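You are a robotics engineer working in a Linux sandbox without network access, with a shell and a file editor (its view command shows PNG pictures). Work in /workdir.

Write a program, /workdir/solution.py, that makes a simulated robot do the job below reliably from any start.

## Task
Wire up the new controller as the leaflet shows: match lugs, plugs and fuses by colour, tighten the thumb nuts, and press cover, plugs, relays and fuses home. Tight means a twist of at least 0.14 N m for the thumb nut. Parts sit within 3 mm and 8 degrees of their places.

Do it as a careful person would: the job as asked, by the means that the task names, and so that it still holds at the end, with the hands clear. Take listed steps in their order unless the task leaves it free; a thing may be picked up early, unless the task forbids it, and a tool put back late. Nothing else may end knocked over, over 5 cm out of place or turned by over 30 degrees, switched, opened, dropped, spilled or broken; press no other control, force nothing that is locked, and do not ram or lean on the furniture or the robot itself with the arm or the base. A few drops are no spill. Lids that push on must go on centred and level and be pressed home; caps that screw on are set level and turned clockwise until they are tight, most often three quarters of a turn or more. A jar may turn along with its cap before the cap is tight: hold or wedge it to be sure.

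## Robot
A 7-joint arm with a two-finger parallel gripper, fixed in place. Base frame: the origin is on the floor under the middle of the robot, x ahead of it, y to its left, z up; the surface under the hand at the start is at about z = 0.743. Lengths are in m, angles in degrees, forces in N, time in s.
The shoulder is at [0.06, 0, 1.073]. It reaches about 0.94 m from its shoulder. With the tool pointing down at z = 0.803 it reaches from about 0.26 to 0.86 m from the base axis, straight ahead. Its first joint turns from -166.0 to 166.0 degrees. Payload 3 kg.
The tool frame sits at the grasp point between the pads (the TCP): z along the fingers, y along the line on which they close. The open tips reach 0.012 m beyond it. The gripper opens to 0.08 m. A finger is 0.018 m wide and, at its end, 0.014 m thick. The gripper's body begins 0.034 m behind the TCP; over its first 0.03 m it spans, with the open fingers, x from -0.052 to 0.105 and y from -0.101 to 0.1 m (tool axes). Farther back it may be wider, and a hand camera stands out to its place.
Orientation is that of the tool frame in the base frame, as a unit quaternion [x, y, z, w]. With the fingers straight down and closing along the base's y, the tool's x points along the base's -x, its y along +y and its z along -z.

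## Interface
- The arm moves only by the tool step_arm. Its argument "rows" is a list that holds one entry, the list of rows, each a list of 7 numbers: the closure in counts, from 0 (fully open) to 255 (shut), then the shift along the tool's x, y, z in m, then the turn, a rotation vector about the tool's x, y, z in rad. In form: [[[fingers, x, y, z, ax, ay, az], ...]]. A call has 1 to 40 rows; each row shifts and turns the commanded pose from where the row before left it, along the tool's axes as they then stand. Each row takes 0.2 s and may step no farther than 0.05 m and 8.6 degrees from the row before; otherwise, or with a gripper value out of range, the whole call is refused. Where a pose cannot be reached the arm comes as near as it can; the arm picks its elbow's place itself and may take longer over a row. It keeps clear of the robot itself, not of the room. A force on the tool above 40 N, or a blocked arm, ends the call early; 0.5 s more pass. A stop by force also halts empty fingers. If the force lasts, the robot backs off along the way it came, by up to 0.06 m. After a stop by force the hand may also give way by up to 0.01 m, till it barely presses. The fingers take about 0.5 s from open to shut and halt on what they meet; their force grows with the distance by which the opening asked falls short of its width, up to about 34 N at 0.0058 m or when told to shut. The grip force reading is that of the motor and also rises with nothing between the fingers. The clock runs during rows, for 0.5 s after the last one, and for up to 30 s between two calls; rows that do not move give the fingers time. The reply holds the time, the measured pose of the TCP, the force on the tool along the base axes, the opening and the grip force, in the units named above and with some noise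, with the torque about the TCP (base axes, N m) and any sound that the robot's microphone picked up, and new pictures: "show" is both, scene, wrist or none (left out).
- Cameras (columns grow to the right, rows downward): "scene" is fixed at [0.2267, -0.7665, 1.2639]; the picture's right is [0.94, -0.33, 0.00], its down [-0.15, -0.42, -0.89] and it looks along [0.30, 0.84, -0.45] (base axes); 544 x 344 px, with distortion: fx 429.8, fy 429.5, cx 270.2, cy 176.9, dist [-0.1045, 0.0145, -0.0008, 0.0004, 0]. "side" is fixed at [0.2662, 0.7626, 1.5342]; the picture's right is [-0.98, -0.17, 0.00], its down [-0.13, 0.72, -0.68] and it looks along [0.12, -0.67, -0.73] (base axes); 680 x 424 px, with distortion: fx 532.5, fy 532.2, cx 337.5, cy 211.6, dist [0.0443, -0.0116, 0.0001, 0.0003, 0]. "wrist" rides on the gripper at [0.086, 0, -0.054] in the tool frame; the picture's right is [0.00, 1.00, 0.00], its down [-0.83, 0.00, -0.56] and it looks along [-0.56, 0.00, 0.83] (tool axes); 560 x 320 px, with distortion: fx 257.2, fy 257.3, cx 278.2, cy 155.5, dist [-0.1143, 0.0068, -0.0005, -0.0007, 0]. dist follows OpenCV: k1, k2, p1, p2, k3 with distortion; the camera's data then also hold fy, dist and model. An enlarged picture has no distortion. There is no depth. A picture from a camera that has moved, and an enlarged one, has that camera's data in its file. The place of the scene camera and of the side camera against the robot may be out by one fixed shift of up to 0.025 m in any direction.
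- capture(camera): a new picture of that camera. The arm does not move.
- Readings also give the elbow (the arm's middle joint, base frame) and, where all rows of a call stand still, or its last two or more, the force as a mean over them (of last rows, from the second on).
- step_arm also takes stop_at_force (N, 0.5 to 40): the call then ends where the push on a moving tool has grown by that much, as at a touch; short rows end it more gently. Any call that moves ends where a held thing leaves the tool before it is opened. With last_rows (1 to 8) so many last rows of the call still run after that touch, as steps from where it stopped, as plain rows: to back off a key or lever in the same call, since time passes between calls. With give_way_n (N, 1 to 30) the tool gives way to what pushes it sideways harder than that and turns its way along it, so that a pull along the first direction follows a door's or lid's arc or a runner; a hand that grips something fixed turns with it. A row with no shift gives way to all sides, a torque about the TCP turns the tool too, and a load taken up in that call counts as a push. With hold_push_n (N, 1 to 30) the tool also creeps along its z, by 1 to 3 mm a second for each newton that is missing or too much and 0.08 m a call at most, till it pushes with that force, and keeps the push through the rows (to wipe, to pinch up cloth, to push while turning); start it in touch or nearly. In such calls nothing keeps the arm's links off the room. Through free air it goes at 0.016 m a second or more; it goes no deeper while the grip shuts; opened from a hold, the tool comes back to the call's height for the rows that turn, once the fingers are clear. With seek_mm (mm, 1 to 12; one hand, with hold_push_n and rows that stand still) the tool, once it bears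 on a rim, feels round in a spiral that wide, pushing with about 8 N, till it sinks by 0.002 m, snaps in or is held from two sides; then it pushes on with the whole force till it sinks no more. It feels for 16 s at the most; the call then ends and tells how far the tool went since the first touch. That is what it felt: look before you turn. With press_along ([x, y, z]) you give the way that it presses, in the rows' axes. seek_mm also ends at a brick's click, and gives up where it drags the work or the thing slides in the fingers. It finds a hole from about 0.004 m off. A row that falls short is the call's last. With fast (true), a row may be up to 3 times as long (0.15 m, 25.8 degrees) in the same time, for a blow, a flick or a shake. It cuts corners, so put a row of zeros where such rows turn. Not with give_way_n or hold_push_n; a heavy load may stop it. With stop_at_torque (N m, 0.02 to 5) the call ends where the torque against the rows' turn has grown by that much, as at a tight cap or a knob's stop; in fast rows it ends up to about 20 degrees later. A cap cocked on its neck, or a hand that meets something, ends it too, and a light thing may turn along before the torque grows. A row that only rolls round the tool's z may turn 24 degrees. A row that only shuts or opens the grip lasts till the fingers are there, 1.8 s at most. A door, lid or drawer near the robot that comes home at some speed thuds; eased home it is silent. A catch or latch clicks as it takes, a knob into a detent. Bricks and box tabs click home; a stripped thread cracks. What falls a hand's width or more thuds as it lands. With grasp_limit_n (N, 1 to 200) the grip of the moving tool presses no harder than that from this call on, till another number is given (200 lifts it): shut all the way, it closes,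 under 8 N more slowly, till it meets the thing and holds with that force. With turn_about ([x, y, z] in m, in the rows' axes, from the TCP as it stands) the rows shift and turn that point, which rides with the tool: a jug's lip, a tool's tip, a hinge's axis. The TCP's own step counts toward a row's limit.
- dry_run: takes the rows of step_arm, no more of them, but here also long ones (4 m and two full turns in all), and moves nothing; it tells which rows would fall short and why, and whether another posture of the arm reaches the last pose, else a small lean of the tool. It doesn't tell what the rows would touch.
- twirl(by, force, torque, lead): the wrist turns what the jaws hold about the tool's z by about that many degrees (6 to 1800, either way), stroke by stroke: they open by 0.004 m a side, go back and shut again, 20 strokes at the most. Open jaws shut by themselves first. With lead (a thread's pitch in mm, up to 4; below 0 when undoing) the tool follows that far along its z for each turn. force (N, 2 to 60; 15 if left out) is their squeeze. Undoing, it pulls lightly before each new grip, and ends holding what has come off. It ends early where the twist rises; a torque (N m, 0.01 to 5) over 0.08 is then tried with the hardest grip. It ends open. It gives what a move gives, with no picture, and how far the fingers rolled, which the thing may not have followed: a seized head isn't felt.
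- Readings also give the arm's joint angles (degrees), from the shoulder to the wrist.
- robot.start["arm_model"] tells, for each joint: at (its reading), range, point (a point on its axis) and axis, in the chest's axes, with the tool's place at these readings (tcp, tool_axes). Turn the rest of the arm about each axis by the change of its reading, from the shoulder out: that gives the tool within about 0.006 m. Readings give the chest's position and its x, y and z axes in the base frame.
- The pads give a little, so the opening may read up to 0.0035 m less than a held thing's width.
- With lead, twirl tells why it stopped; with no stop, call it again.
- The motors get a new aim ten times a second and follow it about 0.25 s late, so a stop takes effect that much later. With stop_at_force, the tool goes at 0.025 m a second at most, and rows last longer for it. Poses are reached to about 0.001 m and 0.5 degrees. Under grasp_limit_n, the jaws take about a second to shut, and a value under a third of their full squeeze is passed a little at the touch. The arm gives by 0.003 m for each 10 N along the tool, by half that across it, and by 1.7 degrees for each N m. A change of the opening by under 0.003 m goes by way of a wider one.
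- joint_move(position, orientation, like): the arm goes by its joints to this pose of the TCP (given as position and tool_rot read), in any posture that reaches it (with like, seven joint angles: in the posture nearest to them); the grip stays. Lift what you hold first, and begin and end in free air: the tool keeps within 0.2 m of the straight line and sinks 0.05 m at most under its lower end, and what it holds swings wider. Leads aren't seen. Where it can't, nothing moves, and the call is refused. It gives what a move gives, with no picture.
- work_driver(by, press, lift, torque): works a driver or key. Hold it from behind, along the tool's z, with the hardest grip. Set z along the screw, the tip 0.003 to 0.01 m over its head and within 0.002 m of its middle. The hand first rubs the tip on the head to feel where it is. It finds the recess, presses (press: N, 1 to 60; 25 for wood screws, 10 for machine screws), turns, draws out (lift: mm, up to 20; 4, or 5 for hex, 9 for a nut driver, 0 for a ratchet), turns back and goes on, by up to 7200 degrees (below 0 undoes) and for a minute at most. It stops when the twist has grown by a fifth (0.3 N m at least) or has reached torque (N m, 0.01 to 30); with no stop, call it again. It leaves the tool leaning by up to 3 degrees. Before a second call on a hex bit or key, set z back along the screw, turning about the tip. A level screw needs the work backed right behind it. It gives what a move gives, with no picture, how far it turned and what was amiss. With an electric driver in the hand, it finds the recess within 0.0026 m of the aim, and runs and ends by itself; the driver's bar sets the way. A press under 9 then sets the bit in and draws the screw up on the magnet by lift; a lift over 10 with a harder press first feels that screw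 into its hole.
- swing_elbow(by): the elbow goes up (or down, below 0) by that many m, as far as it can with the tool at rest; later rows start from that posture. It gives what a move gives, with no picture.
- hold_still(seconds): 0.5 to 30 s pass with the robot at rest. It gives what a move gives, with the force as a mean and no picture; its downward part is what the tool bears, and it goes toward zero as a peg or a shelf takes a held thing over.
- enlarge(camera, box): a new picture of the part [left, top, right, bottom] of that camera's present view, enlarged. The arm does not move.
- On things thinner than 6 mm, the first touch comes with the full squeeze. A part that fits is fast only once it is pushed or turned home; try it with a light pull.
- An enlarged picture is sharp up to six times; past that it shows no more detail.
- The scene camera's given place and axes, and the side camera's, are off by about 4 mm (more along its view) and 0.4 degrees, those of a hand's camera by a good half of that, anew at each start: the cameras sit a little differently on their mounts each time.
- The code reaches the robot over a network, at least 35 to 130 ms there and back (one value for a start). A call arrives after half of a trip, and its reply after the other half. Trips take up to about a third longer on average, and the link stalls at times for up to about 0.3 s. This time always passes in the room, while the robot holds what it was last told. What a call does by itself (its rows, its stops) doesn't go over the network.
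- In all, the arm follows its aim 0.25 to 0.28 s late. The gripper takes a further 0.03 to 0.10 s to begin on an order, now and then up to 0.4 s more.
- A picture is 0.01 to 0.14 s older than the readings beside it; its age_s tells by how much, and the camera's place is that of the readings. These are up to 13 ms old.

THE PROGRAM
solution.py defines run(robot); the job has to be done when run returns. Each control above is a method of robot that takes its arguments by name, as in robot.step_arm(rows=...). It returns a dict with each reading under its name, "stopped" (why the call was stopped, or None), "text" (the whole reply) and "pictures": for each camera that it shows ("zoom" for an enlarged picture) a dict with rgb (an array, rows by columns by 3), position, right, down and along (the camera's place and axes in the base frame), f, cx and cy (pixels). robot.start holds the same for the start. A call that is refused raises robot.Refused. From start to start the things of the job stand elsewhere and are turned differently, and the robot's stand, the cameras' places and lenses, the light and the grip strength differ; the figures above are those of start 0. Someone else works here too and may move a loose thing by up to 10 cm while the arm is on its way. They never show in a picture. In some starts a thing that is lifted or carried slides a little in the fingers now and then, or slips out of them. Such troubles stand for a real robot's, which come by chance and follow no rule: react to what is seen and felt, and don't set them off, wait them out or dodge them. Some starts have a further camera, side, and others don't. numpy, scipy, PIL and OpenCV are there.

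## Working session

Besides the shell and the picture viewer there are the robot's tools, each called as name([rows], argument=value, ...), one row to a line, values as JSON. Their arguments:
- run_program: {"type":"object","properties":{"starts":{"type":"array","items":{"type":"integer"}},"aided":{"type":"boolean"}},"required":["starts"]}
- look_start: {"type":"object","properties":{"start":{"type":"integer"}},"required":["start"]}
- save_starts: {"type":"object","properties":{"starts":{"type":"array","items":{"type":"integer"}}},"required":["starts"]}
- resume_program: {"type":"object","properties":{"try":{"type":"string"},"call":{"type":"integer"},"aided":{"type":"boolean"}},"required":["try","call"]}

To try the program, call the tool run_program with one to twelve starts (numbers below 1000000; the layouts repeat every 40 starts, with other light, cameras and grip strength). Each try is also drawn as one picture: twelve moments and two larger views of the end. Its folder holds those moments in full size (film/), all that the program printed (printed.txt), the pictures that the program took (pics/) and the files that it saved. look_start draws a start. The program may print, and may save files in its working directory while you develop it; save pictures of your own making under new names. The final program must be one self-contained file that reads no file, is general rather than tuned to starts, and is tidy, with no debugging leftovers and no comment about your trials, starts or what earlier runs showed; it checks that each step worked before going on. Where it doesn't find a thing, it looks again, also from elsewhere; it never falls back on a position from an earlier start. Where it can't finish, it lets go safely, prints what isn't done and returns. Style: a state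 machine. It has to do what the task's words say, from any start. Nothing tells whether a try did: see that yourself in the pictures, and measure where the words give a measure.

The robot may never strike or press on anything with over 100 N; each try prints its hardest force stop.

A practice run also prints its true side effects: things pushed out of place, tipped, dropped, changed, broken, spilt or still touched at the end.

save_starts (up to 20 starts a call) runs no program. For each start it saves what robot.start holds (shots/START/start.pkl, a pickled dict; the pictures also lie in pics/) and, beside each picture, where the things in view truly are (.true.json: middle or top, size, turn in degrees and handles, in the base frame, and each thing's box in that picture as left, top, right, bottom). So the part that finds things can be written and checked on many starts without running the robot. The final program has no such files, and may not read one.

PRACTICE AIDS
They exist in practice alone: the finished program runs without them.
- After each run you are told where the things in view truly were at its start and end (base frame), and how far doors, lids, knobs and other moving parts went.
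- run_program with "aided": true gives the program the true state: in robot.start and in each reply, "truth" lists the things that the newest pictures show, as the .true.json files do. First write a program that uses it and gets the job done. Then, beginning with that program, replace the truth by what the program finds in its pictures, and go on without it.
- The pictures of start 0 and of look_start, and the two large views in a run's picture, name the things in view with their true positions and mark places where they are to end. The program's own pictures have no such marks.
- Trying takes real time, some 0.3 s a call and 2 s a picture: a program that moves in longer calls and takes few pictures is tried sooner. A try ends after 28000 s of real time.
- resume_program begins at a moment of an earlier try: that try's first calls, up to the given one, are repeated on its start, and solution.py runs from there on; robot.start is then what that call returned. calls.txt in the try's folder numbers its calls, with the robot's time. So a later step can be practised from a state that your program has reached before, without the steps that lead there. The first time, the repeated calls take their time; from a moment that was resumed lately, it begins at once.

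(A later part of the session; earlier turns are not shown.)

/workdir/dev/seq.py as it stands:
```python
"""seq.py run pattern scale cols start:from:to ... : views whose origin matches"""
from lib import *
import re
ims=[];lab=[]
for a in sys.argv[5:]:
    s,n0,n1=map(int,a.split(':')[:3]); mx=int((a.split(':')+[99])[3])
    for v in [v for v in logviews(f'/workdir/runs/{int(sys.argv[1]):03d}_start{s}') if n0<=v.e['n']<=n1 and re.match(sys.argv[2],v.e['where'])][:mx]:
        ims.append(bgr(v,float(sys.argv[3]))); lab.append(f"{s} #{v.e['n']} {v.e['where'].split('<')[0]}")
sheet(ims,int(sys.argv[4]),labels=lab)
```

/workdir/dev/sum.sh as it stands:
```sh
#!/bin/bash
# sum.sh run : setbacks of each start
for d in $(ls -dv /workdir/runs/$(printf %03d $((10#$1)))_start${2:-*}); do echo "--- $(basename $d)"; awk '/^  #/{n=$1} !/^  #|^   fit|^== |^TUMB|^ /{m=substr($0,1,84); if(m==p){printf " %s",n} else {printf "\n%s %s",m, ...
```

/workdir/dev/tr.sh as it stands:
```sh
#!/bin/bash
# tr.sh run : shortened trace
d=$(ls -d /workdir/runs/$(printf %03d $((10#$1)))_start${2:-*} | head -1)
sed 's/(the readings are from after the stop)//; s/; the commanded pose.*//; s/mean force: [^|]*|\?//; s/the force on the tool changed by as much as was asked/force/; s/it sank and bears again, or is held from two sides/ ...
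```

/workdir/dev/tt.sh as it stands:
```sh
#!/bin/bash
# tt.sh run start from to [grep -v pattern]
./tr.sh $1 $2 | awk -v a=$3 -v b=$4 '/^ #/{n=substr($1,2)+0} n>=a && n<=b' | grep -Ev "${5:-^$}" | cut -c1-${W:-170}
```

run_program(starts=[133,134,135,140,141,143,144,145,146,147,148,151])

```text
start 133: the program ran to its end; ended at 1618 s after 832 calls; force stops 1, the hardest at 40 N; side effects: none; picture: runs/028_start133/film.png
truly, at the start (base frame, m): red power lug middle [0.477, 0.432, 0.749], turned -91.0 degrees; yellow power lug middle [0.416, 0.504, 0.748], turned -42.0 degrees; green power lug middle [0.423, 0.446, 0.748], turned -44.0 degrees; blue power lug middle [0.413, 0.406, 0.748], turned -47.0 degrees; black power lug middle [0.392, 0.375, 0.748], turned -46.0 degrees; thumb nut middle [0.153, 0.415, 0.75], turned -47.0 degrees; thumb nut middle [0.211, 0.379, 0.75], turned -41.0 degrees; thumb nut middle [0.201, 0.318, 0.75], turned -11.0 degrees; thumb nut middle [0.256, 0.313, 0.75], turned 127.0 degrees; thumb nut middle [0.26, 0.254, 0.75], turned -162.0 degrees; terminal cover middle [0.322, 0.578, 0.752], turned -148.0 degrees; white throttle plug middle [0.679, 0.167, 0.749], turned 42.0 degrees; orange hall plug middle [0.741, 0.178, 0.749], turned 47.0 degrees; purple brake plug middle [0.797, 0.218, 0.749], turned 50.0 degrees; power relay middle [0.212, 0.453, 0.765], turned -45.0 degrees; power relay middle [0.252, 0.412, 0.765], turned -45.0 degrees
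truly, at the end (base frame, m): red power lug middle [0.398, 0.302, 0.761], turned 41.0 degrees; yellow power lug middle [0.426, 0.273, 0.761], turned 46.0 degrees; green power lug middle [0.455, 0.243, 0.761], turned 46.0 degrees; blue power lug middle [0.485, 0.213, 0.761], turned 42.0 degrees; black power lug middle [0.514, 0.183, 0.761], turned 44.0 degrees; thumb nut middle [0.412, 0.26, 0.772], turned -117.0 degrees; thumb nut middle [0.383, 0.289, 0.772], turned 70.0 degrees; thumb nut middle [0.442, 0.23, 0.772], turned 42.0 degrees; thumb nut middle [0.501, 0.17, 0.772], turned 80.0 degrees; thumb nut middle [0.472, 0.2, 0.772], turned 25.0 degrees; terminal cover middle [0.433, 0.237, 0.777], turned -45.0 degrees; white throttle plug middle [0.593, 0.173, 0.759], turned -44.0 degrees; orange hall plug middle [0.62, 0.145, 0.759], turned -45.0 degrees; purple brake plug middle [0.647, 0.118, 0.759], turned -45.0 degrees; power relay middle [0.525, 0.089, 0.775], turned -45.0 degrees; power relay middle [0.566, 0.049, 0.774], turned -45.0 degrees

start 134: the program ran to its end; ended at 1413 s after 798 calls; force stops 0; side effects: none; picture: runs/028_start134/film.png
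truly, at the start (base frame, m): red power lug middle [0.363, 0.648, 0.748], turned -43.0 degrees; yellow power lug middle [0.317, 0.628, 0.748], turned -41.0 degrees; green power lug middle [0.31, 0.554, 0.748], turned -40.0 degrees; blue power lug middle [0.266, 0.548, 0.748], turned -43.0 degrees; black power lug middle [0.31, 0.483, 0.748], turned -45.0 degrees; thumb nut middle [0.053, 0.521, 0.75], turned -58.0 degrees; thumb nut middle [0.069, 0.477, 0.75], turned -72.0 degrees; thumb nut middle [0.112, 0.465, 0.75], turned -45.0 degrees; thumb nut middle [0.151, 0.392, 0.75], turned -96.0 degrees; thumb nut middle [0.186, 0.351, 0.75], turned -131.0 degrees; terminal cover middle [0.281, 0.712, 0.752], turned 43.0 degrees; white throttle plug middle [0.588, 0.25, 0.749], turned 39.0 degrees; orange hall plug middle [0.617, 0.283, 0.749], turned 48.0 degrees; purple brake plug middle [0.695, 0.328, 0.749], turned 43.0 degrees; power relay middle [0.106, 0.559, 0.765], turned -45.0 degrees; power relay middle [0.146, 0.518, 0.765], turned -45.0 degrees
truly, at the end (base frame, m): red power lug middle [0.291, 0.409, 0.761], turned 44.0 degrees; yellow power lug middle [0.319, 0.38, 0.761], turned 48.0 degrees; green power lug middle [0.349, 0.349, 0.761], turned 45.0 degrees; blue power lug middle [0.379, 0.32, 0.761], turned 46.0 degrees; black power lug middle [0.408, 0.289, 0.761], turned 44.0 degrees; thumb nut middle [0.366, 0.306, 0.772], turned 2.0 degrees; thumb nut middle [0.336, 0.336, 0.772], turned 40.0 degrees; thumb nut middle [0.306, 0.366, 0.772], turned 132.0 degrees; thumb nut middle [0.276, 0.395, 0.772], turned 33.0 degrees; thumb nut middle [0.395, 0.276, 0.772], turned -36.0 degrees; terminal cover middle [0.336, 0.336, 0.777], turned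 135.0 degrees; white throttle plug middle [0.487, 0.278, 0.759], turned -44.0 degrees; orange hall plug middle [0.514, 0.251, 0.759], turned -44.0 degrees; purple brake plug middle [0.541, 0.224, 0.758], turned -45.0 degrees; power relay middle [0.419, 0.196, 0.774], turned -45.0 degrees; power relay middle [0.459, 0.155, 0.775], turned -45.0 degrees

start 135: the program ran to its end; ended at 1421 s after 768 calls; force stops 0; side effects: none; picture: runs/028_start135/film.png
truly, at the start (base frame, m): red power lug middle [0.391, 0.683, 0.748], turned -46.0 degrees; yellow power lug middle [0.35, 0.67, 0.748], turned -47.0 degrees; green power lug middle [0.344, 0.603, 0.748], turned -38.0 degrees; blue power lug middle [0.315, 0.568, 0.748], turned -46.0 degrees; black power lug middle [0.321, 0.516, 0.748], turned -48.0 degrees; thumb nut middle [0.095, 0.574, 0.75], turned 18.0 degrees; thumb nut middle [0.122, 0.539, 0.75], turned -46.0 degrees; thumb nut middle [0.182, 0.451, 0.75], turned -28.0 degrees; thumb nut middle [0.151, 0.484, 0.75], turned -179.0 degrees; thumb nut middle [0.205, 0.417, 0.75], turned 51.0 degrees; terminal cover middle [0.231, 0.759, 0.752], turned -177.0 degrees; white throttle plug middle [0.641, 0.295, 0.749], turned 39.0 degrees; orange hall plug middle [0.667, 0.323, 0.749], turned 44.0 degrees; purple brake plug middle [0.711, 0.374, 0.749], turned 41.0 degrees; power relay middle [0.133, 0.643, 0.76], turned -24.0 degrees; power relay middle [0.182, 0.554, 0.765], turned -45.0 degrees
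truly, at the end (base frame, m): red power lug middle [0.325, 0.443, 0.761], turned 45.0 degrees; yellow power lug middle [0.354, 0.414, 0.761], turned 45.0 degrees; green power lug middle [0.384, 0.384, 0.761], turned 45.0 degrees; blue power lug middle [0.414, 0.354, 0.761], turned 43.0 degrees; black power lug middle [0.444, 0.325, 0.761], turned 44.0 degrees; thumb nut middle [0.342, 0.401, 0.772], turned -130.0 degrees; thumb nut middle [0.312, 0.431, 0.772], turned -94.0 degrees; thumb nut middle [0.431, 0.312, 0.772], turned 174.0 degrees; thumb nut middle [0.401, 0.342, 0.772], turned -73.0 degrees; thumb nut middle [0.371, 0.371, 0.772], turned -140.0 degrees; terminal cover middle [0.371, 0.371, 0.777], turned -45.0 degrees; white throttle plug middle [0.523, 0.314, 0.759], turned -45.0 degrees; orange hall plug middle [0.549, 0.287, 0.758], turned -44.0 degrees; purple brake plug middle [0.576, 0.26, 0.758], turned -45.0 degrees; power relay middle [0.495, 0.191, 0.775], turned -45.0 degrees; power relay middle [0.454, 0.231, 0.775], turned -45.0 degrees

start 140: the program ran to its end; ended at 1650 s after 972 calls; force stops 5, the hardest at 40 N; side effects: none; picture: runs/028_start140/film.png
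truly, at the start (base frame, m): red power lug middle [0.329, 0.583, 0.748], turned 64.0 degrees; yellow power lug middle [0.296, 0.567, 0.748], turned -38.0 degrees; green power lug middle [0.256, 0.543, 0.748], turned -47.0 degrees; blue power lug middle [0.263, 0.486, 0.748], turned -45.0 degrees; black power lug middle [0.229, 0.465, 0.748], turned -47.0 degrees; thumb nut middle [0.009, 0.481, 0.75], turned -42.0 degrees; thumb nut middle [0.04, 0.458, 0.75], turned -57.0 degrees; thumb nut middle [0.06, 0.419, 0.75], turned -45.0 degrees; thumb nut middle [0.105, 0.398, 0.75], turned -23.0 degrees; thumb nut middle [0.127, 0.352, 0.75], turned -32.0 degrees; terminal cover middle [0.257, 0.77, 0.752], turned -157.0 degrees; white throttle plug middle [0.532, 0.223, 0.749], turned 51.0 degrees; orange hall plug middle [0.592, 0.245, 0.749], turned 51.0 degrees; purple brake plug middle [0.632, 0.319, 0.749], turned 44.0 degrees; power relay middle [0.115, 0.576, 0.754], turned -73.0 degrees; power relay middle [0.18, 0.597, 0.76], turned -15.0 degrees
truly, at the end (base frame, m): red power lug middle [0.255, 0.374, 0.761], turned 47.0 degrees; yellow power lug middle [0.285, 0.344, 0.761], turned 47.0 degrees; green power lug middle [0.314, 0.315, 0.761], turned 47.0 degrees; blue power lug middle [0.343, 0.284, 0.761], turned 48.0 degrees; black power lug middle [0.373, 0.255, 0.761], turned 45.0 degrees; thumb nut middle [0.241, 0.36, 0.772], turned 45.0 degrees; thumb nut middle [0.301, 0.301, 0.772], turned 42.0 degrees; thumb nut middle [0.33, 0.271, 0.772], turned 22.0 degrees; thumb nut middle [0.36, 0.241, 0.772], turned 113.0 degrees; thumb nut middle [0.271, 0.33, 0.772], turned 137.0 degrees; terminal cover middle [0.301, 0.301, 0.777], turned -45.0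 degrees; white throttle plug middle [0.532, 0.223, 0.749], turned 50.0 degrees; orange hall plug middle [0.479, 0.216, 0.758], turned -44.0 degrees; purple brake plug middle [0.506, 0.189, 0.759], turned -45.0 degrees; power relay middle [0.384, 0.16, 0.775], turned -45.0 degrees; power relay middle [0.424, 0.12, 0.774], turned -45.0 degrees

start 141: the program ran to its end; ended at 1377 s after 773 calls; force stops 2, the hardest at 40 N; side effects: none; picture: runs/028_start141/film.png
truly, at the start (base frame, m): red power lug middle [0.397, 0.591, 0.748], turned -42.0 degrees; yellow power lug middle [0.35, 0.573, 0.748], turned -47.0 degrees; green power lug middle [0.346, 0.528, 0.748], turned -46.0 degrees; blue power lug middle [0.318, 0.507, 0.748], turned -50.0 degrees; black power lug middle [0.337, 0.432, 0.748], turned -47.0 degrees; thumb nut middle [0.084, 0.488, 0.75], turned -35.0 degrees; thumb nut middle [0.117, 0.46, 0.75], turned -45.0 degrees; thumb nut middle [0.131, 0.405, 0.75], turned -39.0 degrees; thumb nut middle [0.184, 0.347, 0.75], turned -18.0 degrees; thumb nut middle [0.249, 0.297, 0.75], turned -120.0 degrees; terminal cover middle [0.301, 0.678, 0.752], turned 45.0 degrees; white throttle plug middle [0.634, 0.199, 0.749], turned 50.0 degrees; orange hall plug middle [0.676, 0.239, 0.749], turned 38.0 degrees; purple brake plug middle [0.687, 0.29, 0.749], turned 48.0 degrees; power relay middle [0.141, 0.523, 0.765], turned -45.0 degrees; power relay middle [0.182, 0.483, 0.765], turned -45.0 degrees
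truly, at the end (base frame, m): red power lug middle [0.325, 0.373, 0.761], turned 48.0 degrees; yellow power lug middle [0.355, 0.343, 0.761], turned 44.0 degrees; green power lug middle [0.383, 0.315, 0.761], turned 49.0 degrees; blue power lug middle [0.413, 0.284, 0.761], turned 47.0 degrees; black power lug middle [0.443, 0.254, 0.761], turned 45.0 degrees; thumb nut middle [0.401, 0.271, 0.772], turned 125.0 degrees; thumb nut middle [0.371, 0.301, 0.772], turned 31.0 degrees; thumb nut middle [0.431, 0.241, 0.772], turned 60.0 degrees; thumb nut middle [0.312, 0.36, 0.772], turned -55.0 degrees; thumb nut middle [0.342, 0.33, 0.772], turned 66.0 degrees; terminal cover middle [0.371, 0.301, 0.777], turned 135.0 degrees; white throttle plug middle [0.522, 0.243, 0.758], turned -45.0 degrees; orange hall plug middle [0.549, 0.217, 0.759], turned -44.0 degrees; purple brake plug middle [0.576, 0.189, 0.759], turned -45.0 degrees; power relay middle [0.455, 0.161, 0.774], turned -46.0 degrees; power relay middle [0.495, 0.12, 0.775], turned -45.0 degrees

start 143: the program ran to its end; ended at 1658 s after 903 calls; force stops 0; side effects: none; picture: runs/028_start143/film.png
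truly, at the start (base frame, m): red power lug middle [0.438, 0.647, 0.748], turned 102.0 degrees; yellow power lug middle [0.396, 0.683, 0.748], turned -40.0 degrees; green power lug middle [0.393, 0.634, 0.748], turned -42.0 degrees; blue power lug middle [0.327, 0.601, 0.749], turned -43.0 degrees; black power lug middle [0.413, 0.5, 0.749], turned 155.0 degrees; thumb nut middle [0.149, 0.571, 0.75], turned -39.0 degrees; thumb nut middle [0.179, 0.543, 0.75], turned -16.0 degrees; thumb nut middle [0.142, 0.509, 0.75], turned 47.0 degrees; thumb nut middle [0.221, 0.464, 0.75], turned 51.0 degrees; thumb nut middle [0.323, 0.342, 0.75], turned 146.0 degrees; terminal cover middle [0.313, 0.753, 0.752], turned 47.0 degrees; white throttle plug middle [0.663, 0.343, 0.749], turned 47.0 degrees; orange hall plug middle [0.71, 0.354, 0.749], turned 44.0 degrees; purple brake plug middle [0.749, 0.426, 0.749], turned 43.0 degrees; power relay middle [0.123, 0.675, 0.754], turned -172.0 degrees; power relay middle [0.217, 0.589, 0.765], turned -45.0 degrees
truly, at the end (base frame, m): red power lug middle [0.361, 0.48, 0.761], turned 46.0 degrees; yellow power lug middle [0.39, 0.449, 0.761], turned 44.0 degrees; green power lug middle [0.419, 0.42, 0.761], turned 45.0 degrees; blue power lug middle [0.45, 0.391, 0.761], turned 45.0 degrees; black power lug middle [0.48, 0.361, 0.761], turned 46.0 degrees; thumb nut middle [0.407, 0.407, 0.772], turned 14.0 degrees; thumb nut middle [0.377, 0.436, 0.772], turned 139.0 degrees; thumb nut middle [0.466, 0.347, 0.772], turned 89.0 degrees; thumb nut middle [0.436, 0.377, 0.772], turned 147.0 degrees; thumb nut middle [0.347, 0.466, 0.772], turned -68.0 degrees; terminal cover middle [0.407, 0.407, 0.777], turned -45.0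 degrees; white throttle plug middle [0.558, 0.349, 0.758], turned -45.0 degrees; orange hall plug middle [0.585, 0.322, 0.759], turned -45.0 degrees; purple brake plug middle [0.612, 0.295, 0.759], turned -45.0 degrees; power relay middle [0.53, 0.227, 0.775], turned -45.0 degrees; power relay middle [0.49, 0.266, 0.775], turned -45.0 degrees

start 144: the program ran to its end; ended at 1528 s after 813 calls; force stops 0; side effects: none; picture: runs/028_start144/film.png
truly, at the start (base frame, m): red power lug middle [0.323, 0.509, 0.749], turned -135.0 degrees; yellow power lug middle [0.284, 0.579, 0.748], turned -49.0 degrees; green power lug middle [0.266, 0.541, 0.748], turned -40.0 degrees; blue power lug middle [0.334, 0.414, 0.748], turned -29.0 degrees; black power lug middle [0.277, 0.425, 0.748], turned -43.0 degrees; thumb nut middle [0.003, 0.484, 0.75], turned 72.0 degrees; thumb nut middle [0.028, 0.444, 0.75], turned -50.0 degrees; thumb nut middle [0.069, 0.416, 0.75], turned 75.0 degrees; thumb nut middle [0.117, 0.378, 0.75], turned -55.0 degrees; thumb nut middle [0.137, 0.338, 0.75], turned 134.0 degrees; terminal cover middle [0.182, 0.668, 0.752], turned 55.0 degrees; white throttle plug middle [0.568, 0.234, 0.749], turned 44.0 degrees; orange hall plug middle [0.595, 0.265, 0.749], turned 42.0 degrees; purple brake plug middle [0.648, 0.312, 0.749], turned 43.0 degrees; power relay middle [0.071, 0.523, 0.765], turned -45.0 degrees; power relay middle [0.111, 0.483, 0.765], turned -45.0 degrees
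truly, at the end (base frame, m): red power lug middle [0.255, 0.374, 0.761], turned 44.0 degrees; yellow power lug middle [0.283, 0.344, 0.761], turned 46.0 degrees; green power lug middle [0.313, 0.314, 0.761], turned 45.0 degrees; blue power lug middle [0.345, 0.284, 0.761], turned 41.0 degrees; black power lug middle [0.374, 0.253, 0.761], turned 41.0 degrees; thumb nut middle [0.241, 0.36, 0.772], turned 47.0 degrees; thumb nut middle [0.271, 0.33, 0.772], turned -120.0 degrees; thumb nut middle [0.33, 0.271, 0.772], turned -159.0 degrees; thumb nut middle [0.36, 0.241, 0.772], turned -116.0 degrees; thumb nut middle [0.301, 0.301, 0.772], turned -141.0 degrees; terminal cover middle [0.301, 0.301, 0.777], turned -45.0 degrees; white throttle plug middle [0.452, 0.243, 0.758], turned -44.0 degrees; orange hall plug middle [0.479, 0.216, 0.759], turned -44.0 degrees; purple brake plug middle [0.506, 0.189, 0.758], turned -45.0 degrees; power relay middle [0.384, 0.16, 0.775], turned -45.0 degrees; power relay middle [0.424, 0.12, 0.775], turned -45.0 degrees

start 145: the program ran to its end; ended at 2040 s after 1088 calls; force stops 9, the hardest at 40 N; side effects: none; picture: runs/028_start145/film.png
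truly, at the start (base frame, m): red power lug middle [0.391, 0.51, 0.749], turned -145.0 degrees; yellow power lug middle [0.34, 0.568, 0.749], turned 34.0 degrees; green power lug middle [0.321, 0.537, 0.749], turned -54.0 degrees; blue power lug middle [0.316, 0.496, 0.748], turned -43.0 degrees; black power lug middle [0.313, 0.451, 0.748], turned -46.0 degrees; thumb nut middle [0.098, 0.49, 0.75], turned -45.0 degrees; thumb nut middle [0.066, 0.435, 0.75], turned 68.0 degrees; thumb nut middle [0.129, 0.448, 0.75], turned -57.0 degrees; thumb nut middle [0.183, 0.364, 0.75], turned -57.0 degrees; thumb nut middle [0.224, 0.301, 0.75], turned 41.0 degrees; terminal cover middle [0.376, 0.737, 0.752], turned 34.0 degrees; white throttle plug middle [0.619, 0.253, 0.749], turned 51.0 degrees; orange hall plug middle [0.665, 0.265, 0.749], turned 42.0 degrees; purple brake plug middle [0.684, 0.306, 0.749], turned 50.0 degrees; power relay middle [0.141, 0.523, 0.765], turned -45.0 degrees; power relay middle [0.182, 0.483, 0.765], turned -45.0 degrees
truly, at the end (base frame, m): red power lug middle [0.326, 0.374, 0.761], turned 45.0 degrees; yellow power lug middle [0.355, 0.344, 0.761], turned 47.0 degrees; green power lug middle [0.385, 0.313, 0.761], turned 44.0 degrees; blue power lug middle [0.414, 0.284, 0.761], turned 45.0 degrees; black power lug middle [0.444, 0.254, 0.761], turned 43.0 degrees; thumb nut middle [0.371, 0.301, 0.772], turned 12.0 degrees; thumb nut middle [0.312, 0.36, 0.772], turned 142.0 degrees; thumb nut middle [0.431, 0.241, 0.772], turned 133.0 degrees; thumb nut middle [0.342, 0.33, 0.772], turned 48.0 degrees; thumb nut middle [0.401, 0.271, 0.772], turned -160.0 degrees; terminal cover middle [0.371, 0.301, 0.777], turned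 135.0 degrees; white throttle plug middle [0.523, 0.244, 0.759], turned -42.0 degrees; orange hall plug middle [0.549, 0.216, 0.758], turned -44.0 degrees; purple brake plug middle [0.576, 0.189, 0.758], turned -45.0 degrees; power relay middle [0.455, 0.161, 0.774], turned -45.0 degrees; power relay middle [0.495, 0.12, 0.775], turned -45.0 degrees

start 146: the program ran to its end; ended at 1438 s after 779 calls; force stops 0; side effects: none; picture: runs/028_start146/film.png
truly, at the start (base frame, m): red power lug middle [0.422, 0.564, 0.748], turned -39.0 degrees; yellow power lug middle [0.382, 0.537, 0.748], turned -38.0 degrees; green power lug middle [0.36, 0.51, 0.748], turned -42.0 degrees; blue power lug middle [0.445, 0.389, 0.748], turned -44.0 degrees; black power lug middle [0.365, 0.414, 0.748], turned -39.0 degrees; thumb nut middle [0.116, 0.442, 0.75], turned -30.0 degrees; thumb nut middle [0.138, 0.404, 0.75], turned -34.0 degrees; thumb nut middle [0.18, 0.385, 0.75], turned -51.0 degrees; thumb nut middle [0.214, 0.363, 0.75], turned -45.0 degrees; thumb nut middle [0.235, 0.318, 0.75], turned -17.0 degrees; terminal cover middle [0.295, 0.611, 0.752], turned 41.0 degrees; white throttle plug middle [0.629, 0.202, 0.749], turned 51.0 degrees; orange hall plug middle [0.716, 0.209, 0.749], turned 46.0 degrees; purple brake plug middle [0.761, 0.277, 0.749], turned 47.0 degrees; power relay middle [0.177, 0.488, 0.765], turned -45.0 degrees; power relay middle [0.217, 0.448, 0.765], turned -45.0 degrees
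truly, at the end (base frame, m): red power lug middle [0.361, 0.338, 0.761], turned 47.0 degrees; yellow power lug middle [0.39, 0.308, 0.761], turned 46.0 degrees; green power lug middle [0.419, 0.279, 0.761], turned 48.0 degrees; blue power lug middle [0.45, 0.249, 0.761], turned 44.0 degrees; black power lug middle [0.479, 0.218, 0.761], turned 43.0 degrees; thumb nut middle [0.347, 0.325, 0.772], turned -51.0 degrees; thumb nut middle [0.377, 0.295, 0.772], turned 1.0 degrees; thumb nut middle [0.407, 0.265, 0.772], turned 21.0 degrees; thumb nut middle [0.436, 0.235, 0.772], turned 39.0 degrees; thumb nut middle [0.466, 0.206, 0.772], turned -5.0 degrees; terminal cover middle [0.407, 0.265, 0.777], turned 135.0 degrees; white throttle plug middle [0.558, 0.208, 0.759], turned -45.0 degrees; orange hall plug middle [0.585, 0.181, 0.759], turned -44.0 degrees; purple brake plug middle [0.612, 0.153, 0.758], turned -45.0 degrees; power relay middle [0.49, 0.125, 0.774], turned -46.0 degrees; power relay middle [0.53, 0.085, 0.775], turned -45.0 degrees

start 147: the program ran to its end; ended at 1571 s after 883 calls; force stops 0; side effects: none; picture: runs/028_start147/film.png
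truly, at the start (base frame, m): red power lug middle [0.75, 0.114, 0.748], turned -111.0 degrees; yellow power lug middle [0.801, 0.166, 0.748], turned 130.0 degrees; green power lug middle [0.733, 0.201, 0.748], turned -90.0 degrees; blue power lug middle [0.692, 0.152, 0.748], turned -82.0 degrees; black power lug middle [0.651, 0.024, 0.748], turned -94.0 degrees; thumb nut middle [0.498, 0.338, 0.75], turned 18.0 degrees; thumb nut middle [0.512, 0.259, 0.75], turned -81.0 degrees; thumb nut middle [0.467, 0.217, 0.75], turned -160.0 degrees; thumb nut middle [0.508, 0.207, 0.75], turned -90.0 degrees; thumb nut middle [0.5, 0.17, 0.75], turned -92.0 degrees; terminal cover middle [0.762, 0.35, 0.752], turned 170.0 degrees; white throttle plug middle [0.694, -0.22, 0.749], turned -1.0 degrees; orange hall plug middle [0.733, -0.262, 0.749], turned 5.0 degrees; purple brake plug middle [0.788, -0.24, 0.749], turned 6.0 degrees; power relay middle [0.552, 0.329, 0.766], turned 76.0 degrees; power relay middle [0.57, 0.263, 0.765], turned -90.0 degrees
truly, at the end (base frame, m): red power lug middle [0.595, 0.085, 0.761], turned 1.0 degrees; yellow power lug middle [0.594, 0.041, 0.761], turned -6.0 degrees; green power lug middle [0.593, 0.0, 0.761], turned 1.0 degrees; blue power lug middle [0.594, -0.042, 0.761], turned 3.0 degrees; black power lug middle [0.594, -0.084, 0.761], turned -2.0 degrees; thumb nut middle [0.575, 0.042, 0.772], turned 68.0 degrees; thumb nut middle [0.575, -0.042, 0.772], turned -26.0 degrees; thumb nut middle [0.575, 0.084, 0.772], turned -37.0 degrees; thumb nut middle [0.575, -0.084, 0.772], turned 18.0 degrees; thumb nut middle [0.575, 0.0, 0.772], turned -100.0 degrees; terminal cover middle [0.575, 0.013, 0.781], turned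 -90.0 degrees; white throttle plug middle [0.641, -0.148, 0.758], turned -90.0 degrees; orange hall plug middle [0.641, -0.186, 0.758], turned -89.0 degrees; purple brake plug middle [0.641, -0.224, 0.759], turned -90.0 degrees; power relay middle [0.535, -0.214, 0.775], turned -88.0 degrees; power relay middle [0.534, -0.158, 0.775], turned -90.0 degrees

start 148: the program ran to its end; ended at 1400 s after 796 calls; force stops 1, the hardest at 40 N; side effects: none; picture: runs/028_start148/film.png
truly, at the start (base frame, m): red power lug middle [0.524, 0.502, 0.749], turned 55.0 degrees; yellow power lug middle [0.472, 0.538, 0.748], turned -44.0 degrees; green power lug middle [0.426, 0.506, 0.748], turned -50.0 degrees; blue power lug middle [0.429, 0.455, 0.748], turned -47.0 degrees; black power lug middle [0.418, 0.416, 0.748], turned -48.0 degrees; thumb nut middle [0.159, 0.454, 0.75], turned 28.0 degrees; thumb nut middle [0.202, 0.438, 0.75], turned 25.0 degrees; thumb nut middle [0.248, 0.385, 0.75], turned -38.0 degrees; thumb nut middle [0.305, 0.382, 0.75], turned -91.0 degrees; thumb nut middle [0.328, 0.279, 0.75], turned 128.0 degrees; terminal cover middle [0.403, 0.629, 0.752], turned 39.0 degrees; white throttle plug middle [0.714, 0.21, 0.749], turned 38.0 degrees; orange hall plug middle [0.755, 0.226, 0.749], turned 38.0 degrees; purple brake plug middle [0.779, 0.258, 0.749], turned 42.0 degrees; power relay middle [0.247, 0.488, 0.765], turned -45.0 degrees; power relay middle [0.288, 0.448, 0.765], turned -45.0 degrees
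truly, at the end (base frame, m): red power lug middle [0.432, 0.339, 0.761], turned 46.0 degrees; yellow power lug middle [0.461, 0.307, 0.761], turned 43.0 degrees; green power lug middle [0.49, 0.278, 0.761], turned 45.0 degrees; blue power lug middle [0.52, 0.248, 0.761], turned 47.0 degrees; black power lug middle [0.549, 0.219, 0.761], turned 47.0 degrees; thumb nut middle [0.418, 0.325, 0.772], turned 36.0 degrees; thumb nut middle [0.507, 0.235, 0.772], turned 96.0 degrees; thumb nut middle [0.537, 0.206, 0.772], turned -59.0 degrees; thumb nut middle [0.477, 0.265, 0.772], turned 48.0 degrees; thumb nut middle [0.448, 0.295, 0.772], turned 149.0 degrees; terminal cover middle [0.477, 0.265, 0.777], turned -45.0 degrees; white throttle plug middle [0.629, 0.208, 0.759], turned -44.0 degrees; orange hall plug middle [0.655, 0.181, 0.759], turned -44.0 degrees; purple brake plug middle [0.682, 0.154, 0.759], turned -45.0 degrees; power relay middle [0.561, 0.125, 0.775], turned -45.0 degrees; power relay middle [0.601, 0.085, 0.775], turned -45.0 degrees

start 151: the program ran to its end; ended at 1343 s after 738 calls; force stops 0; side effects: none; picture: runs/028_start151/film.png
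truly, at the start (base frame, m): red power lug middle [0.505, 0.471, 0.749], turned -150.0 degrees; yellow power lug middle [0.44, 0.508, 0.748], turned -43.0 degrees; green power lug middle [0.436, 0.456, 0.748], turned -47.0 degrees; blue power lug middle [0.427, 0.414, 0.748], turned -50.0 degrees; black power lug middle [0.478, 0.301, 0.749], turned -48.0 degrees; thumb nut middle [0.156, 0.426, 0.75], turned -45.0 degrees; thumb nut middle [0.174, 0.392, 0.75], turned -40.0 degrees; thumb nut middle [0.218, 0.355, 0.75], turned -56.0 degrees; thumb nut middle [0.248, 0.29, 0.75], turned -38.0 degrees; thumb nut middle [0.329, 0.187, 0.75], turned -31.0 degrees; terminal cover middle [0.344, 0.55, 0.752], turned 47.0 degrees; white throttle plug middle [0.706, 0.161, 0.749], turned 42.0 degrees; orange hall plug middle [0.723, 0.202, 0.749], turned 52.0 degrees; purple brake plug middle [0.788, 0.231, 0.749], turned 48.0 degrees; power relay middle [0.212, 0.453, 0.765], turned -45.0 degrees; power relay middle [0.252, 0.412, 0.765], turned -45.0 degrees
truly, at the end (base frame, m): red power lug middle [0.396, 0.303, 0.761], turned 47.0 degrees; yellow power lug middle [0.425, 0.273, 0.761], turned 45.0 degrees; green power lug middle [0.455, 0.243, 0.761], turned 44.0 degrees; blue power lug middle [0.484, 0.214, 0.761], turned 47.0 degrees; black power lug middle [0.514, 0.184, 0.761], turned 43.0 degrees; thumb nut middle [0.442, 0.23, 0.772], turned -16.0 degrees; thumb nut middle [0.412, 0.26, 0.772], turned 85.0 degrees; thumb nut middle [0.501, 0.17, 0.772], turned 101.0 degrees; thumb nut middle [0.383, 0.289, 0.772], turned 116.0 degrees; thumb nut middle [0.472, 0.2, 0.772], turned 37.0 degrees; terminal cover middle [0.442, 0.23, 0.777], turned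 135.0 degrees; white throttle plug middle [0.593, 0.172, 0.759], turned -45.0 degrees; orange hall plug middle [0.62, 0.145, 0.759], turned -45.0 degrees; purple brake plug middle [0.647, 0.118, 0.759], turned -45.0 degrees; power relay middle [0.525, 0.09, 0.774], turned -45.0 degrees; power relay middle [0.565, 0.049, 0.775], turned -45.0 degrees
```

```bash
cd /workdir/dev && ./sum.sh 28
```

```text
--- 028_start133
green lug: the red lug is in the way #56
cover: it does not go in #558 #568 #597
The controller is wired up. #832
--- 028_start134
nut green: it is no longer where it was seen #302
The controller is wired up. #798
--- 028_start135
white plug: the fingers meet something beside it #573
The controller is wired up. #768
--- 028_start140
cover: it does not go in #614
white plug: it is nowhere to be seen #666 #720
SKIPPED white plug #722
orange plug: it is nowhere to be seen #753
The controller is wired up. #972
--- 028_start141
cover: it is no longer where it was seen #562
The controller is wired up. #773
--- 028_start143
nut black: it is no longer where it was seen #158
nut black: stopped in row 16: the held thing left the tool; the co #186
nut red: stopped in row 1: the held thing left the tool; the comma #520
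nut red: it is not home yet #526
purple plug: it has slid in the fingers #670
orange fuse: the fingers do not hold it as planned #852
The controller is wired up. #903
--- 028_start144
green lug: the red lug is in the way #62
green fuse: the orange fuse is in the way #677
green fuse: stopped in row 14: the held thing left the tool; the commanded pose is n #716
The controller is wired up. #813
--- 028_start145
green lug: the red lug is in the way #49
nut black: it does not get tight #240
nut black: it is not home yet #246
nut black: it does not get tight #293
nut black: it is not home yet #299
nut green: it does not get tight #566
nut green: it is not home yet #572
orange fuse: it is no longer where it was seen #1003
orange fuse: stopped in row 12: the held thing left the tool; the commanded pose is  #1019
The controller is wired up. #1088
--- 028_start146
blue lug: stopped in row 5: the held thing left the tool; the commanded pose is now  #47
green fuse: stopped in row 9: the held thing left the tool; the commanded pose is no #683
The controller is wired up. #779
--- 028_start147
cover: it is not home yet #544
cover: it does not go in #568
cover: it is not home yet #583
cover: it does not go in #600
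cover: it is not home yet #615 #640
cover: it does not go in #663 #672
SKIPPED cover #679
The controller is wired up. #883
--- 028_start148
orange fuse: the fingers do not hold it as planned #719
The controller is wired up. #796
--- 028_start151
The controller is wired up. #738
```

```bash
cd /workdir/dev && W=175 ./tt.sh 28 147 515 620 'view|look<|let_go|look_around|== (plan|appr|search|pick)|reach_down|pose_in_hand q|fit fitted|travel<look' | head -90; python seq.py 28 'view_of_stud|look_at_seat|pose_in_hand' 0.6 3 147:425:600:12
```

```text
 #515 t910 tighten<install p[-0.1 84.3 45.3] y55 l0 d[0. 0. 0.] F[-0.8 0.4 0. ] w18.5/41 stop 6: the torque grew by the amount asked
 #516 t911 tighten<install p[0. 84.4 45.3] y53 l0 d[0. 0. 0.] F[-0.3 -0. 0.8] w18.5/41 stop 3: the torque grew by the amount asked
 #517 t912 tighten<install p[0. 84.3 45.3] y54 l0 d[0. -0.1 0. ] F[-0. 0.1 0.3] w27.9/0 
 #518 t913 tighten<install p[0. 84.2 66.6] y54 l0 d[-0. -0.2 1.3] F[0.9 0. -0.1] w27.9/0 
 fit turned q0.77 at[27.8 84.9 18.2] moved[0.8 -0. 0. -0.1 0. -1.1]
== check thumb nut on the red stud (after call 520, cpu 40)
 fit look_at_seat q0.93 at[0.1 84. 19. ] moved[0.1 -0. -0.1 0.2 -0.7 0.2]
 fit identify q1.00 at[186.5 350.2 20.9] x[0.98 -0.18 0. ] z[-0. 0. 1.]
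 route cost 1.3 w44/53 y-10 l-0 m27 -> seat y90 l-0 m54 coil None
 #526 t924 travel<approach p[186.6 350.5 73.7] y-10 l0 d[0.2 0.3 2.8] F[0.2 -0.1 -0.3] w52.7/0 
 fit approach q1.00 at[186.2 350.5 20.6] moved[-0.2 0.3 -0.3 -0.3 -0. 0. ]
 fit approach q1.00 at[186.6 350.3 20.5] moved[0.3 -0.2 -0.1 0.6 -0.1 -0. ]
 #531 t930 pick_up p[186.3 350.8 20. ] y-10 l0 d[-0.2 0.5 -0.5] F[-0.1 -0.1 0.3] w43.7/41 
 #532 t931 pick_up p[187.4 350.9 49.7] y-10 l0 d[0.9 0.6 -0.8] F[-0.3 -1.1 -1.1] w43.7/41 
 #533 t937 travel<carry p[-0.6 2.4 63.3] y90 l0 d[-0.5 2.7 -1.7] F[0.4 0.3 -0.2] w43.7/41 
== put_in cover (after call 534, cpu 42)
 #535 t939 settle<install p[0.3 8.2 56. ] y90 l0 d[0.3 1.7 -1.4] F[0.4 0.6 -1.2] w43.7/41 
 #536 t940 settle<install p[-0.3 6.2 57.2] y90 l1 d[-0.4 -0.3 -0.1] F[-0.3 0.3 -0.8] w43.7/41 
 #537 t947 press<seek p[0. 10.7 47.4] y90 l2 d[0. 0. 0.] F[-0.4 0.4 9.3] w43.7/41 went: [-0.0004, 0.0051, -0.0056] | stop 8: sank
 #538 t948 is_held_back<install p[-0.1 10.7 47.5] y90 l1 d[-0.1 -0. -1.6] F[0.9 -0.1 -4.9] w43.7/41 
== check cover (after call 540, cpu 42)
 fit look_at_seat q0.86 at[0.2 0. 48.7] moved[0.2 0. 0.1 -0.8 1.9 0.2]
 fit look_at_seat q0.89 at[-0.5 0. 49.6] moved[-0.5 0. 0.5 -1.8 -0.2 -0.3]
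cover: it is not home yet
 route cost 1.6 w44/54 y-90 l-1 m27 -> seat y90 l-0 m54 coil None
 #545 t964 travel<approach p[0.2 0.6 100.1] y-90 l1 d[0. 0.5 1.4] F[-0.7 -0.3 0. ] w53.4/0 
 fit approach q0.94 at[0. -0.4 48.6] moved[-0.2 -0.4 -0.1 -0.7 0.8 -0.4]
 fit approach q0.84 at[0. 0.7 48.9] moved[0. 1.1 0.4 0.1 -0.5 0. ]
 #550 t970 pick_up p[0.2 -0.3 49. ] y-90 l1 d[0.3 -1.1 0.1] F[0. 0.2 0.1] w43.3/41 
== put_in cover (after call 550, cpu 44)
 #551 t972 press<install p[1.2 -0.7 46. ] y-90 l1 d[0. 0. 0.] F[-6.1 -1.6 20.7] w43.3/41 
 #552 t973 is_held_back<install p[1.2 -0.7 45.9] y-90 l1 d[0. -0. -3.4] F[-6.1 -2.9 19.4] w43.3/41 
 #553 t974 is_held_back<install p[1.2 -0.7 45.8] y-90 l1 d[0. -0.1 -6.6] F[0. -2.6 10.9] w43.3/41 
 #554 t976 is_held_back<install p[1.2 -0.7 45.8] y-90 l1 d[0. -0.1 -8.5] F[1.6 -2.5 6.1] w43.5/41 
 #555 t977 is_held_back<install p[1.1 -0.7 45.8] y-90 l1 d[-0.1 -0.1 -9.8] F[1.9 -1.6 2.7] w43.5/41 
 #556 t978 is_held_back<install p[1.1 -0.7 45.8] y-90 l1 d[-0.1 -0.1 -10.6] F[1.5 -3.5 0.7] w43.5/42 
 #557 t980 is_held_back<install p[1. -0.7 45.8] y-90 l1 d[-0.2 -0.1 -11.1] F[1.1 -3.2 0.7] w43.4/41 
 #558 t981 is_held_back<install p[0.9 -0.7 45.9] y-90 l1 d[-0.3 -0.1 -11.5] F[2. -3.3 0.1] w43.1/41 
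 #559 t983 is_held_back<install p[0.9 -0.7 45.9] y-90 l1 d[-0.2 -0.1 -11.9] F[1.7 -3.5 0.1] w43.1/42 
 #560 t984 is_held_back<install p[0.8 -0.7 45.9] y-90 l1 d[-0.3 -0.1 -12.3] F[1.9 -3.3 0.3] w43.1/41 
 #561 t986 is_held_back<install p[0.8 -0.7 46. ] y-90 l1 d[-0.3 -0.1 -12.6] F[1.7 -3.7 0. ] w43.1/41 
 #562 t987 is_held_back<install p[0.7 -0.7 46.1] y-90 l1 d[-0.4 -0.1 -12.9] F[2.7 -3.6 -0. ] w43.1/41 
 #563 t988 is_held_back<install p[0.4 -0.6 46.4] y-90 l1 d[-0.7 -0. -13. ] F[3.1 -3.8 -0. ] w43.1/41 
 #564 t990 is_held_back<install p[0.3 -0.6 46.5] y-90 l1 d[-0.8 -0. -13.3] F[2.6 -4.1 0.2] w43.1/41 
 #565 t991 is_held_back<install p[0.1 -0.6 46.9] y-90 l1 d[-1. -0. -13.3] F[3.2 -4. -0.2] w43.1/41 
 #566 t992 settle<install p[0.4 0.3 59.8] y-90 l0 d[0.4 1.3 2.2] F[1.1 0.4 -0.5] w43.1/41 
 #567 t993 settle<install p[0.1 -0.5 57.8] y-90 l1 d[0.1 0.5 0.1] F[0.2 0. -0.1] w43.1/41 
 #568 t1005 press<seek p[-0.1 3.5 50.5] y-90 l2 d[0. 0. 0.] F[-1.1 1.1 9.6] w43.5/42 went: [-0.001, 0.004, -0.0026] | stop 8: sank
cover: it does not go in
== recover cover (after call 568, cpu 44)
 #569 t1006 recover p[1.3 2.7 63.1] y-90 l2 d[1.4 -0.8 0.6] F[-0.1 -0.2 -0.2] w43.5/41 
 #570 t1008 travel<carry p[1.4 1.1 63.9] y-90 l0 d[1.5 2.1 -1.8] F[-0.5 0.8 -0.3] w43.5/41 
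== put_in cover (after call 571, cpu 45)
 #572 t1010 settle<install p[-0.5 -0.9 55.8] y-90 l1 d[-0.6 0.2 -1.9] F[0.2 0. -0.7] w43.3/41 
 #573 t1011 settle<install p[0.2 -0.8 57.3] y-90 l1 d[0.2 0.3 -0.3] F[0.8 0.5 -0.3] w43.3/41 
 #574 t1022 press<seek p[-0.3 4.9 48.1] y-90 l3 d[0. 0. 0.] F[-0.7 0.7 8.9] w43.5/41 went: [-0.001, 0.0058, -0.0049] | stop 8: sank
 #575 t1023 is_held_back<install p[-0.4 4.9 48.3] y-90 l3 d[-0.1 0. -1.4] F[0.3 0.5 -2.1] w43.5/42 
 #576 t1025 is_held_back<install p[-0.2 4.9 48.5] y-90 l3 d[0.1 0. -1.6] F[-3.2 -0.6 -1.5] w43.5/41 
 #577 t1026 is_held_back<install p[-0.1 5.1 49.2] y-90 l3 d[0.2 0.2 -1.3] F[-1.1 -2.4 -4.8] w43.5/41 
== check cover (after call 579, cpu 45)
 fit look_at_seat q0.64 at[-0. 0. 50.] moved[-0. 0. -1.1 -0.4 0.4 2.1]
 fit look_at_seat q0.72 at[-0.1 0. 48.4] moved[-0.1 0. 0.8 -0.4 -0. 1.8]
cover: it is not home yet
 route cost 1.4 w44/53 y92 l0 m55 -> seat y90 l-0 m54 coil None
 #584 t1038 travel<approach p[1.1 -0.3 102.4] y92 l0 d[1.1 -0.4 2.4] F[0.2 -0.2 0.3] w53.6/0 
 fit approach q0.72 at[-0.3 0.7 50.4] moved[-0.3 0.7 0.4 -0.9 0.2 -1.8]
 fit approach q0.83 at[0.1 6.7 48.5] moved[0.5 6. -1.9 -2.8 2. -0.5]
 route cost 1.8 w44/54 y90 l4 m55 -> seat y90 l0 m54 coil None
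 #586 t1040 travel<approach p[1.4 6.6 101.1] y90 l4 d[1.4 -0.2 2.7] F[0.3 0.2 -0.3] w53.6/0 
 fit approach q0.91 at[0.2 6.7 48.3] moved[0.1 -0. -0.1 -0.2 0. -0. ]
 fit approach q0.85 at[0.2 6.8 48.4] moved[-0. 0.1 0.1 0.2 0.1 -0. ]
 #592 t1047 pick_up p[0.4 6.5 47.3] y90 l4 d[0.3 -0.4 -1. ] F[-2.9 -1. 0.7] w43.8/41 
 #593 t1048 pick_up p[1.2 5.8 77.1] y90 l4 d[1.1 -1.1 -1.2] F[0.2 -0.1 -0.9] w43.8/41 
 #594 t1049 travel<carry p[-0.2 -1.3 63.3] y90 l0 d[-0.2 -1.1 -1.2] F[-0.1 0.6 -0.3] w43.8/40 
== put_in cover (after call 595, cpu 47)
 #596 t1051 settle<install p[-0.1 4. 55.6] y90 l0 d[-0.1 -1.2 -1.3] F[0.5 -0.7 -0.6] w43.8/41 
 #597 t1052 settle<install p[0. 4.8 56.6] y90 l1 d[0. -0.4 -0.3] F[0.3 -1.5 -0.2] w43.8/41 
 #598 t1060 press<seek p[0.6 5.3 49.4] y90 l1 d[0. 0. 0.] F[-0.9 -1.6 9.6] w43.8/41 went: [0.0001, 0.0002, -0.0021] | stop 8: sank
 #599 t1061 settle<install p[0.1 5.6 56.4] y90 l1 d[0.2 0.4 -0.6] F[-1.1 -2.6 -2. ] w43.8/40 
 #600 t1079 press<seek p[-2.8 3.4 49.1] y88 l0 d[0. 0. 0.] F[0.9 -1. 6.6] w43.8/41 went: [-0.003, -0.002, -0.0003]
cover: it does not go in
== recover cover (after call 600, cpu 48)
 #601 t1080 recover p[-4.5 3.1 57. ] y88 l0 d[-1.7 -0.3 -4.1] F[0. -0.4 -0.1] w43.8/41 
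 #602 t1082 travel<carry p[-0.8 3.6 61.5] y90 l1 d[-0.8 -1.6 -3.4] F[0.3 0.3 0. ] w43.8/42 
== put_in cover (after call 603, cpu 49)
 #604 t1084 settle<install p[0.1 4.8 53.5] y90 l3 d[-0. -1.2 -3.2] F[0.7 -0.9 -0.3] w43.8/41 
 #605 t1085 settle<install p[-0.3 4.6 54.7] y90 l3 d[-0.4 -1.4 -2. ] F[-0.2 -5.9 -2. ] w43.8/41 
 #606 t1086 settle<install p[-0.1 4.7 56.5] y89 l3 d[-0.3 -1.2 -0.2] F[-0.2 -7.5 -4. ] w43.8/41 
 #607 t1097 press<seek p[0.7 6. 46.6] y90 l1 d[0. 0. 0.] F[-0.1 -1.5 8.1] w43.8/41 went: [0.0001, 0.0007, -0.0027] | stop 8: sank
 #608 t1098 is_held_back<install p[0.7 6. 46.8] y90 l1 d[0. 0. -1.3] F[0.7 -0.3 -2.3] w43.8/41 
```

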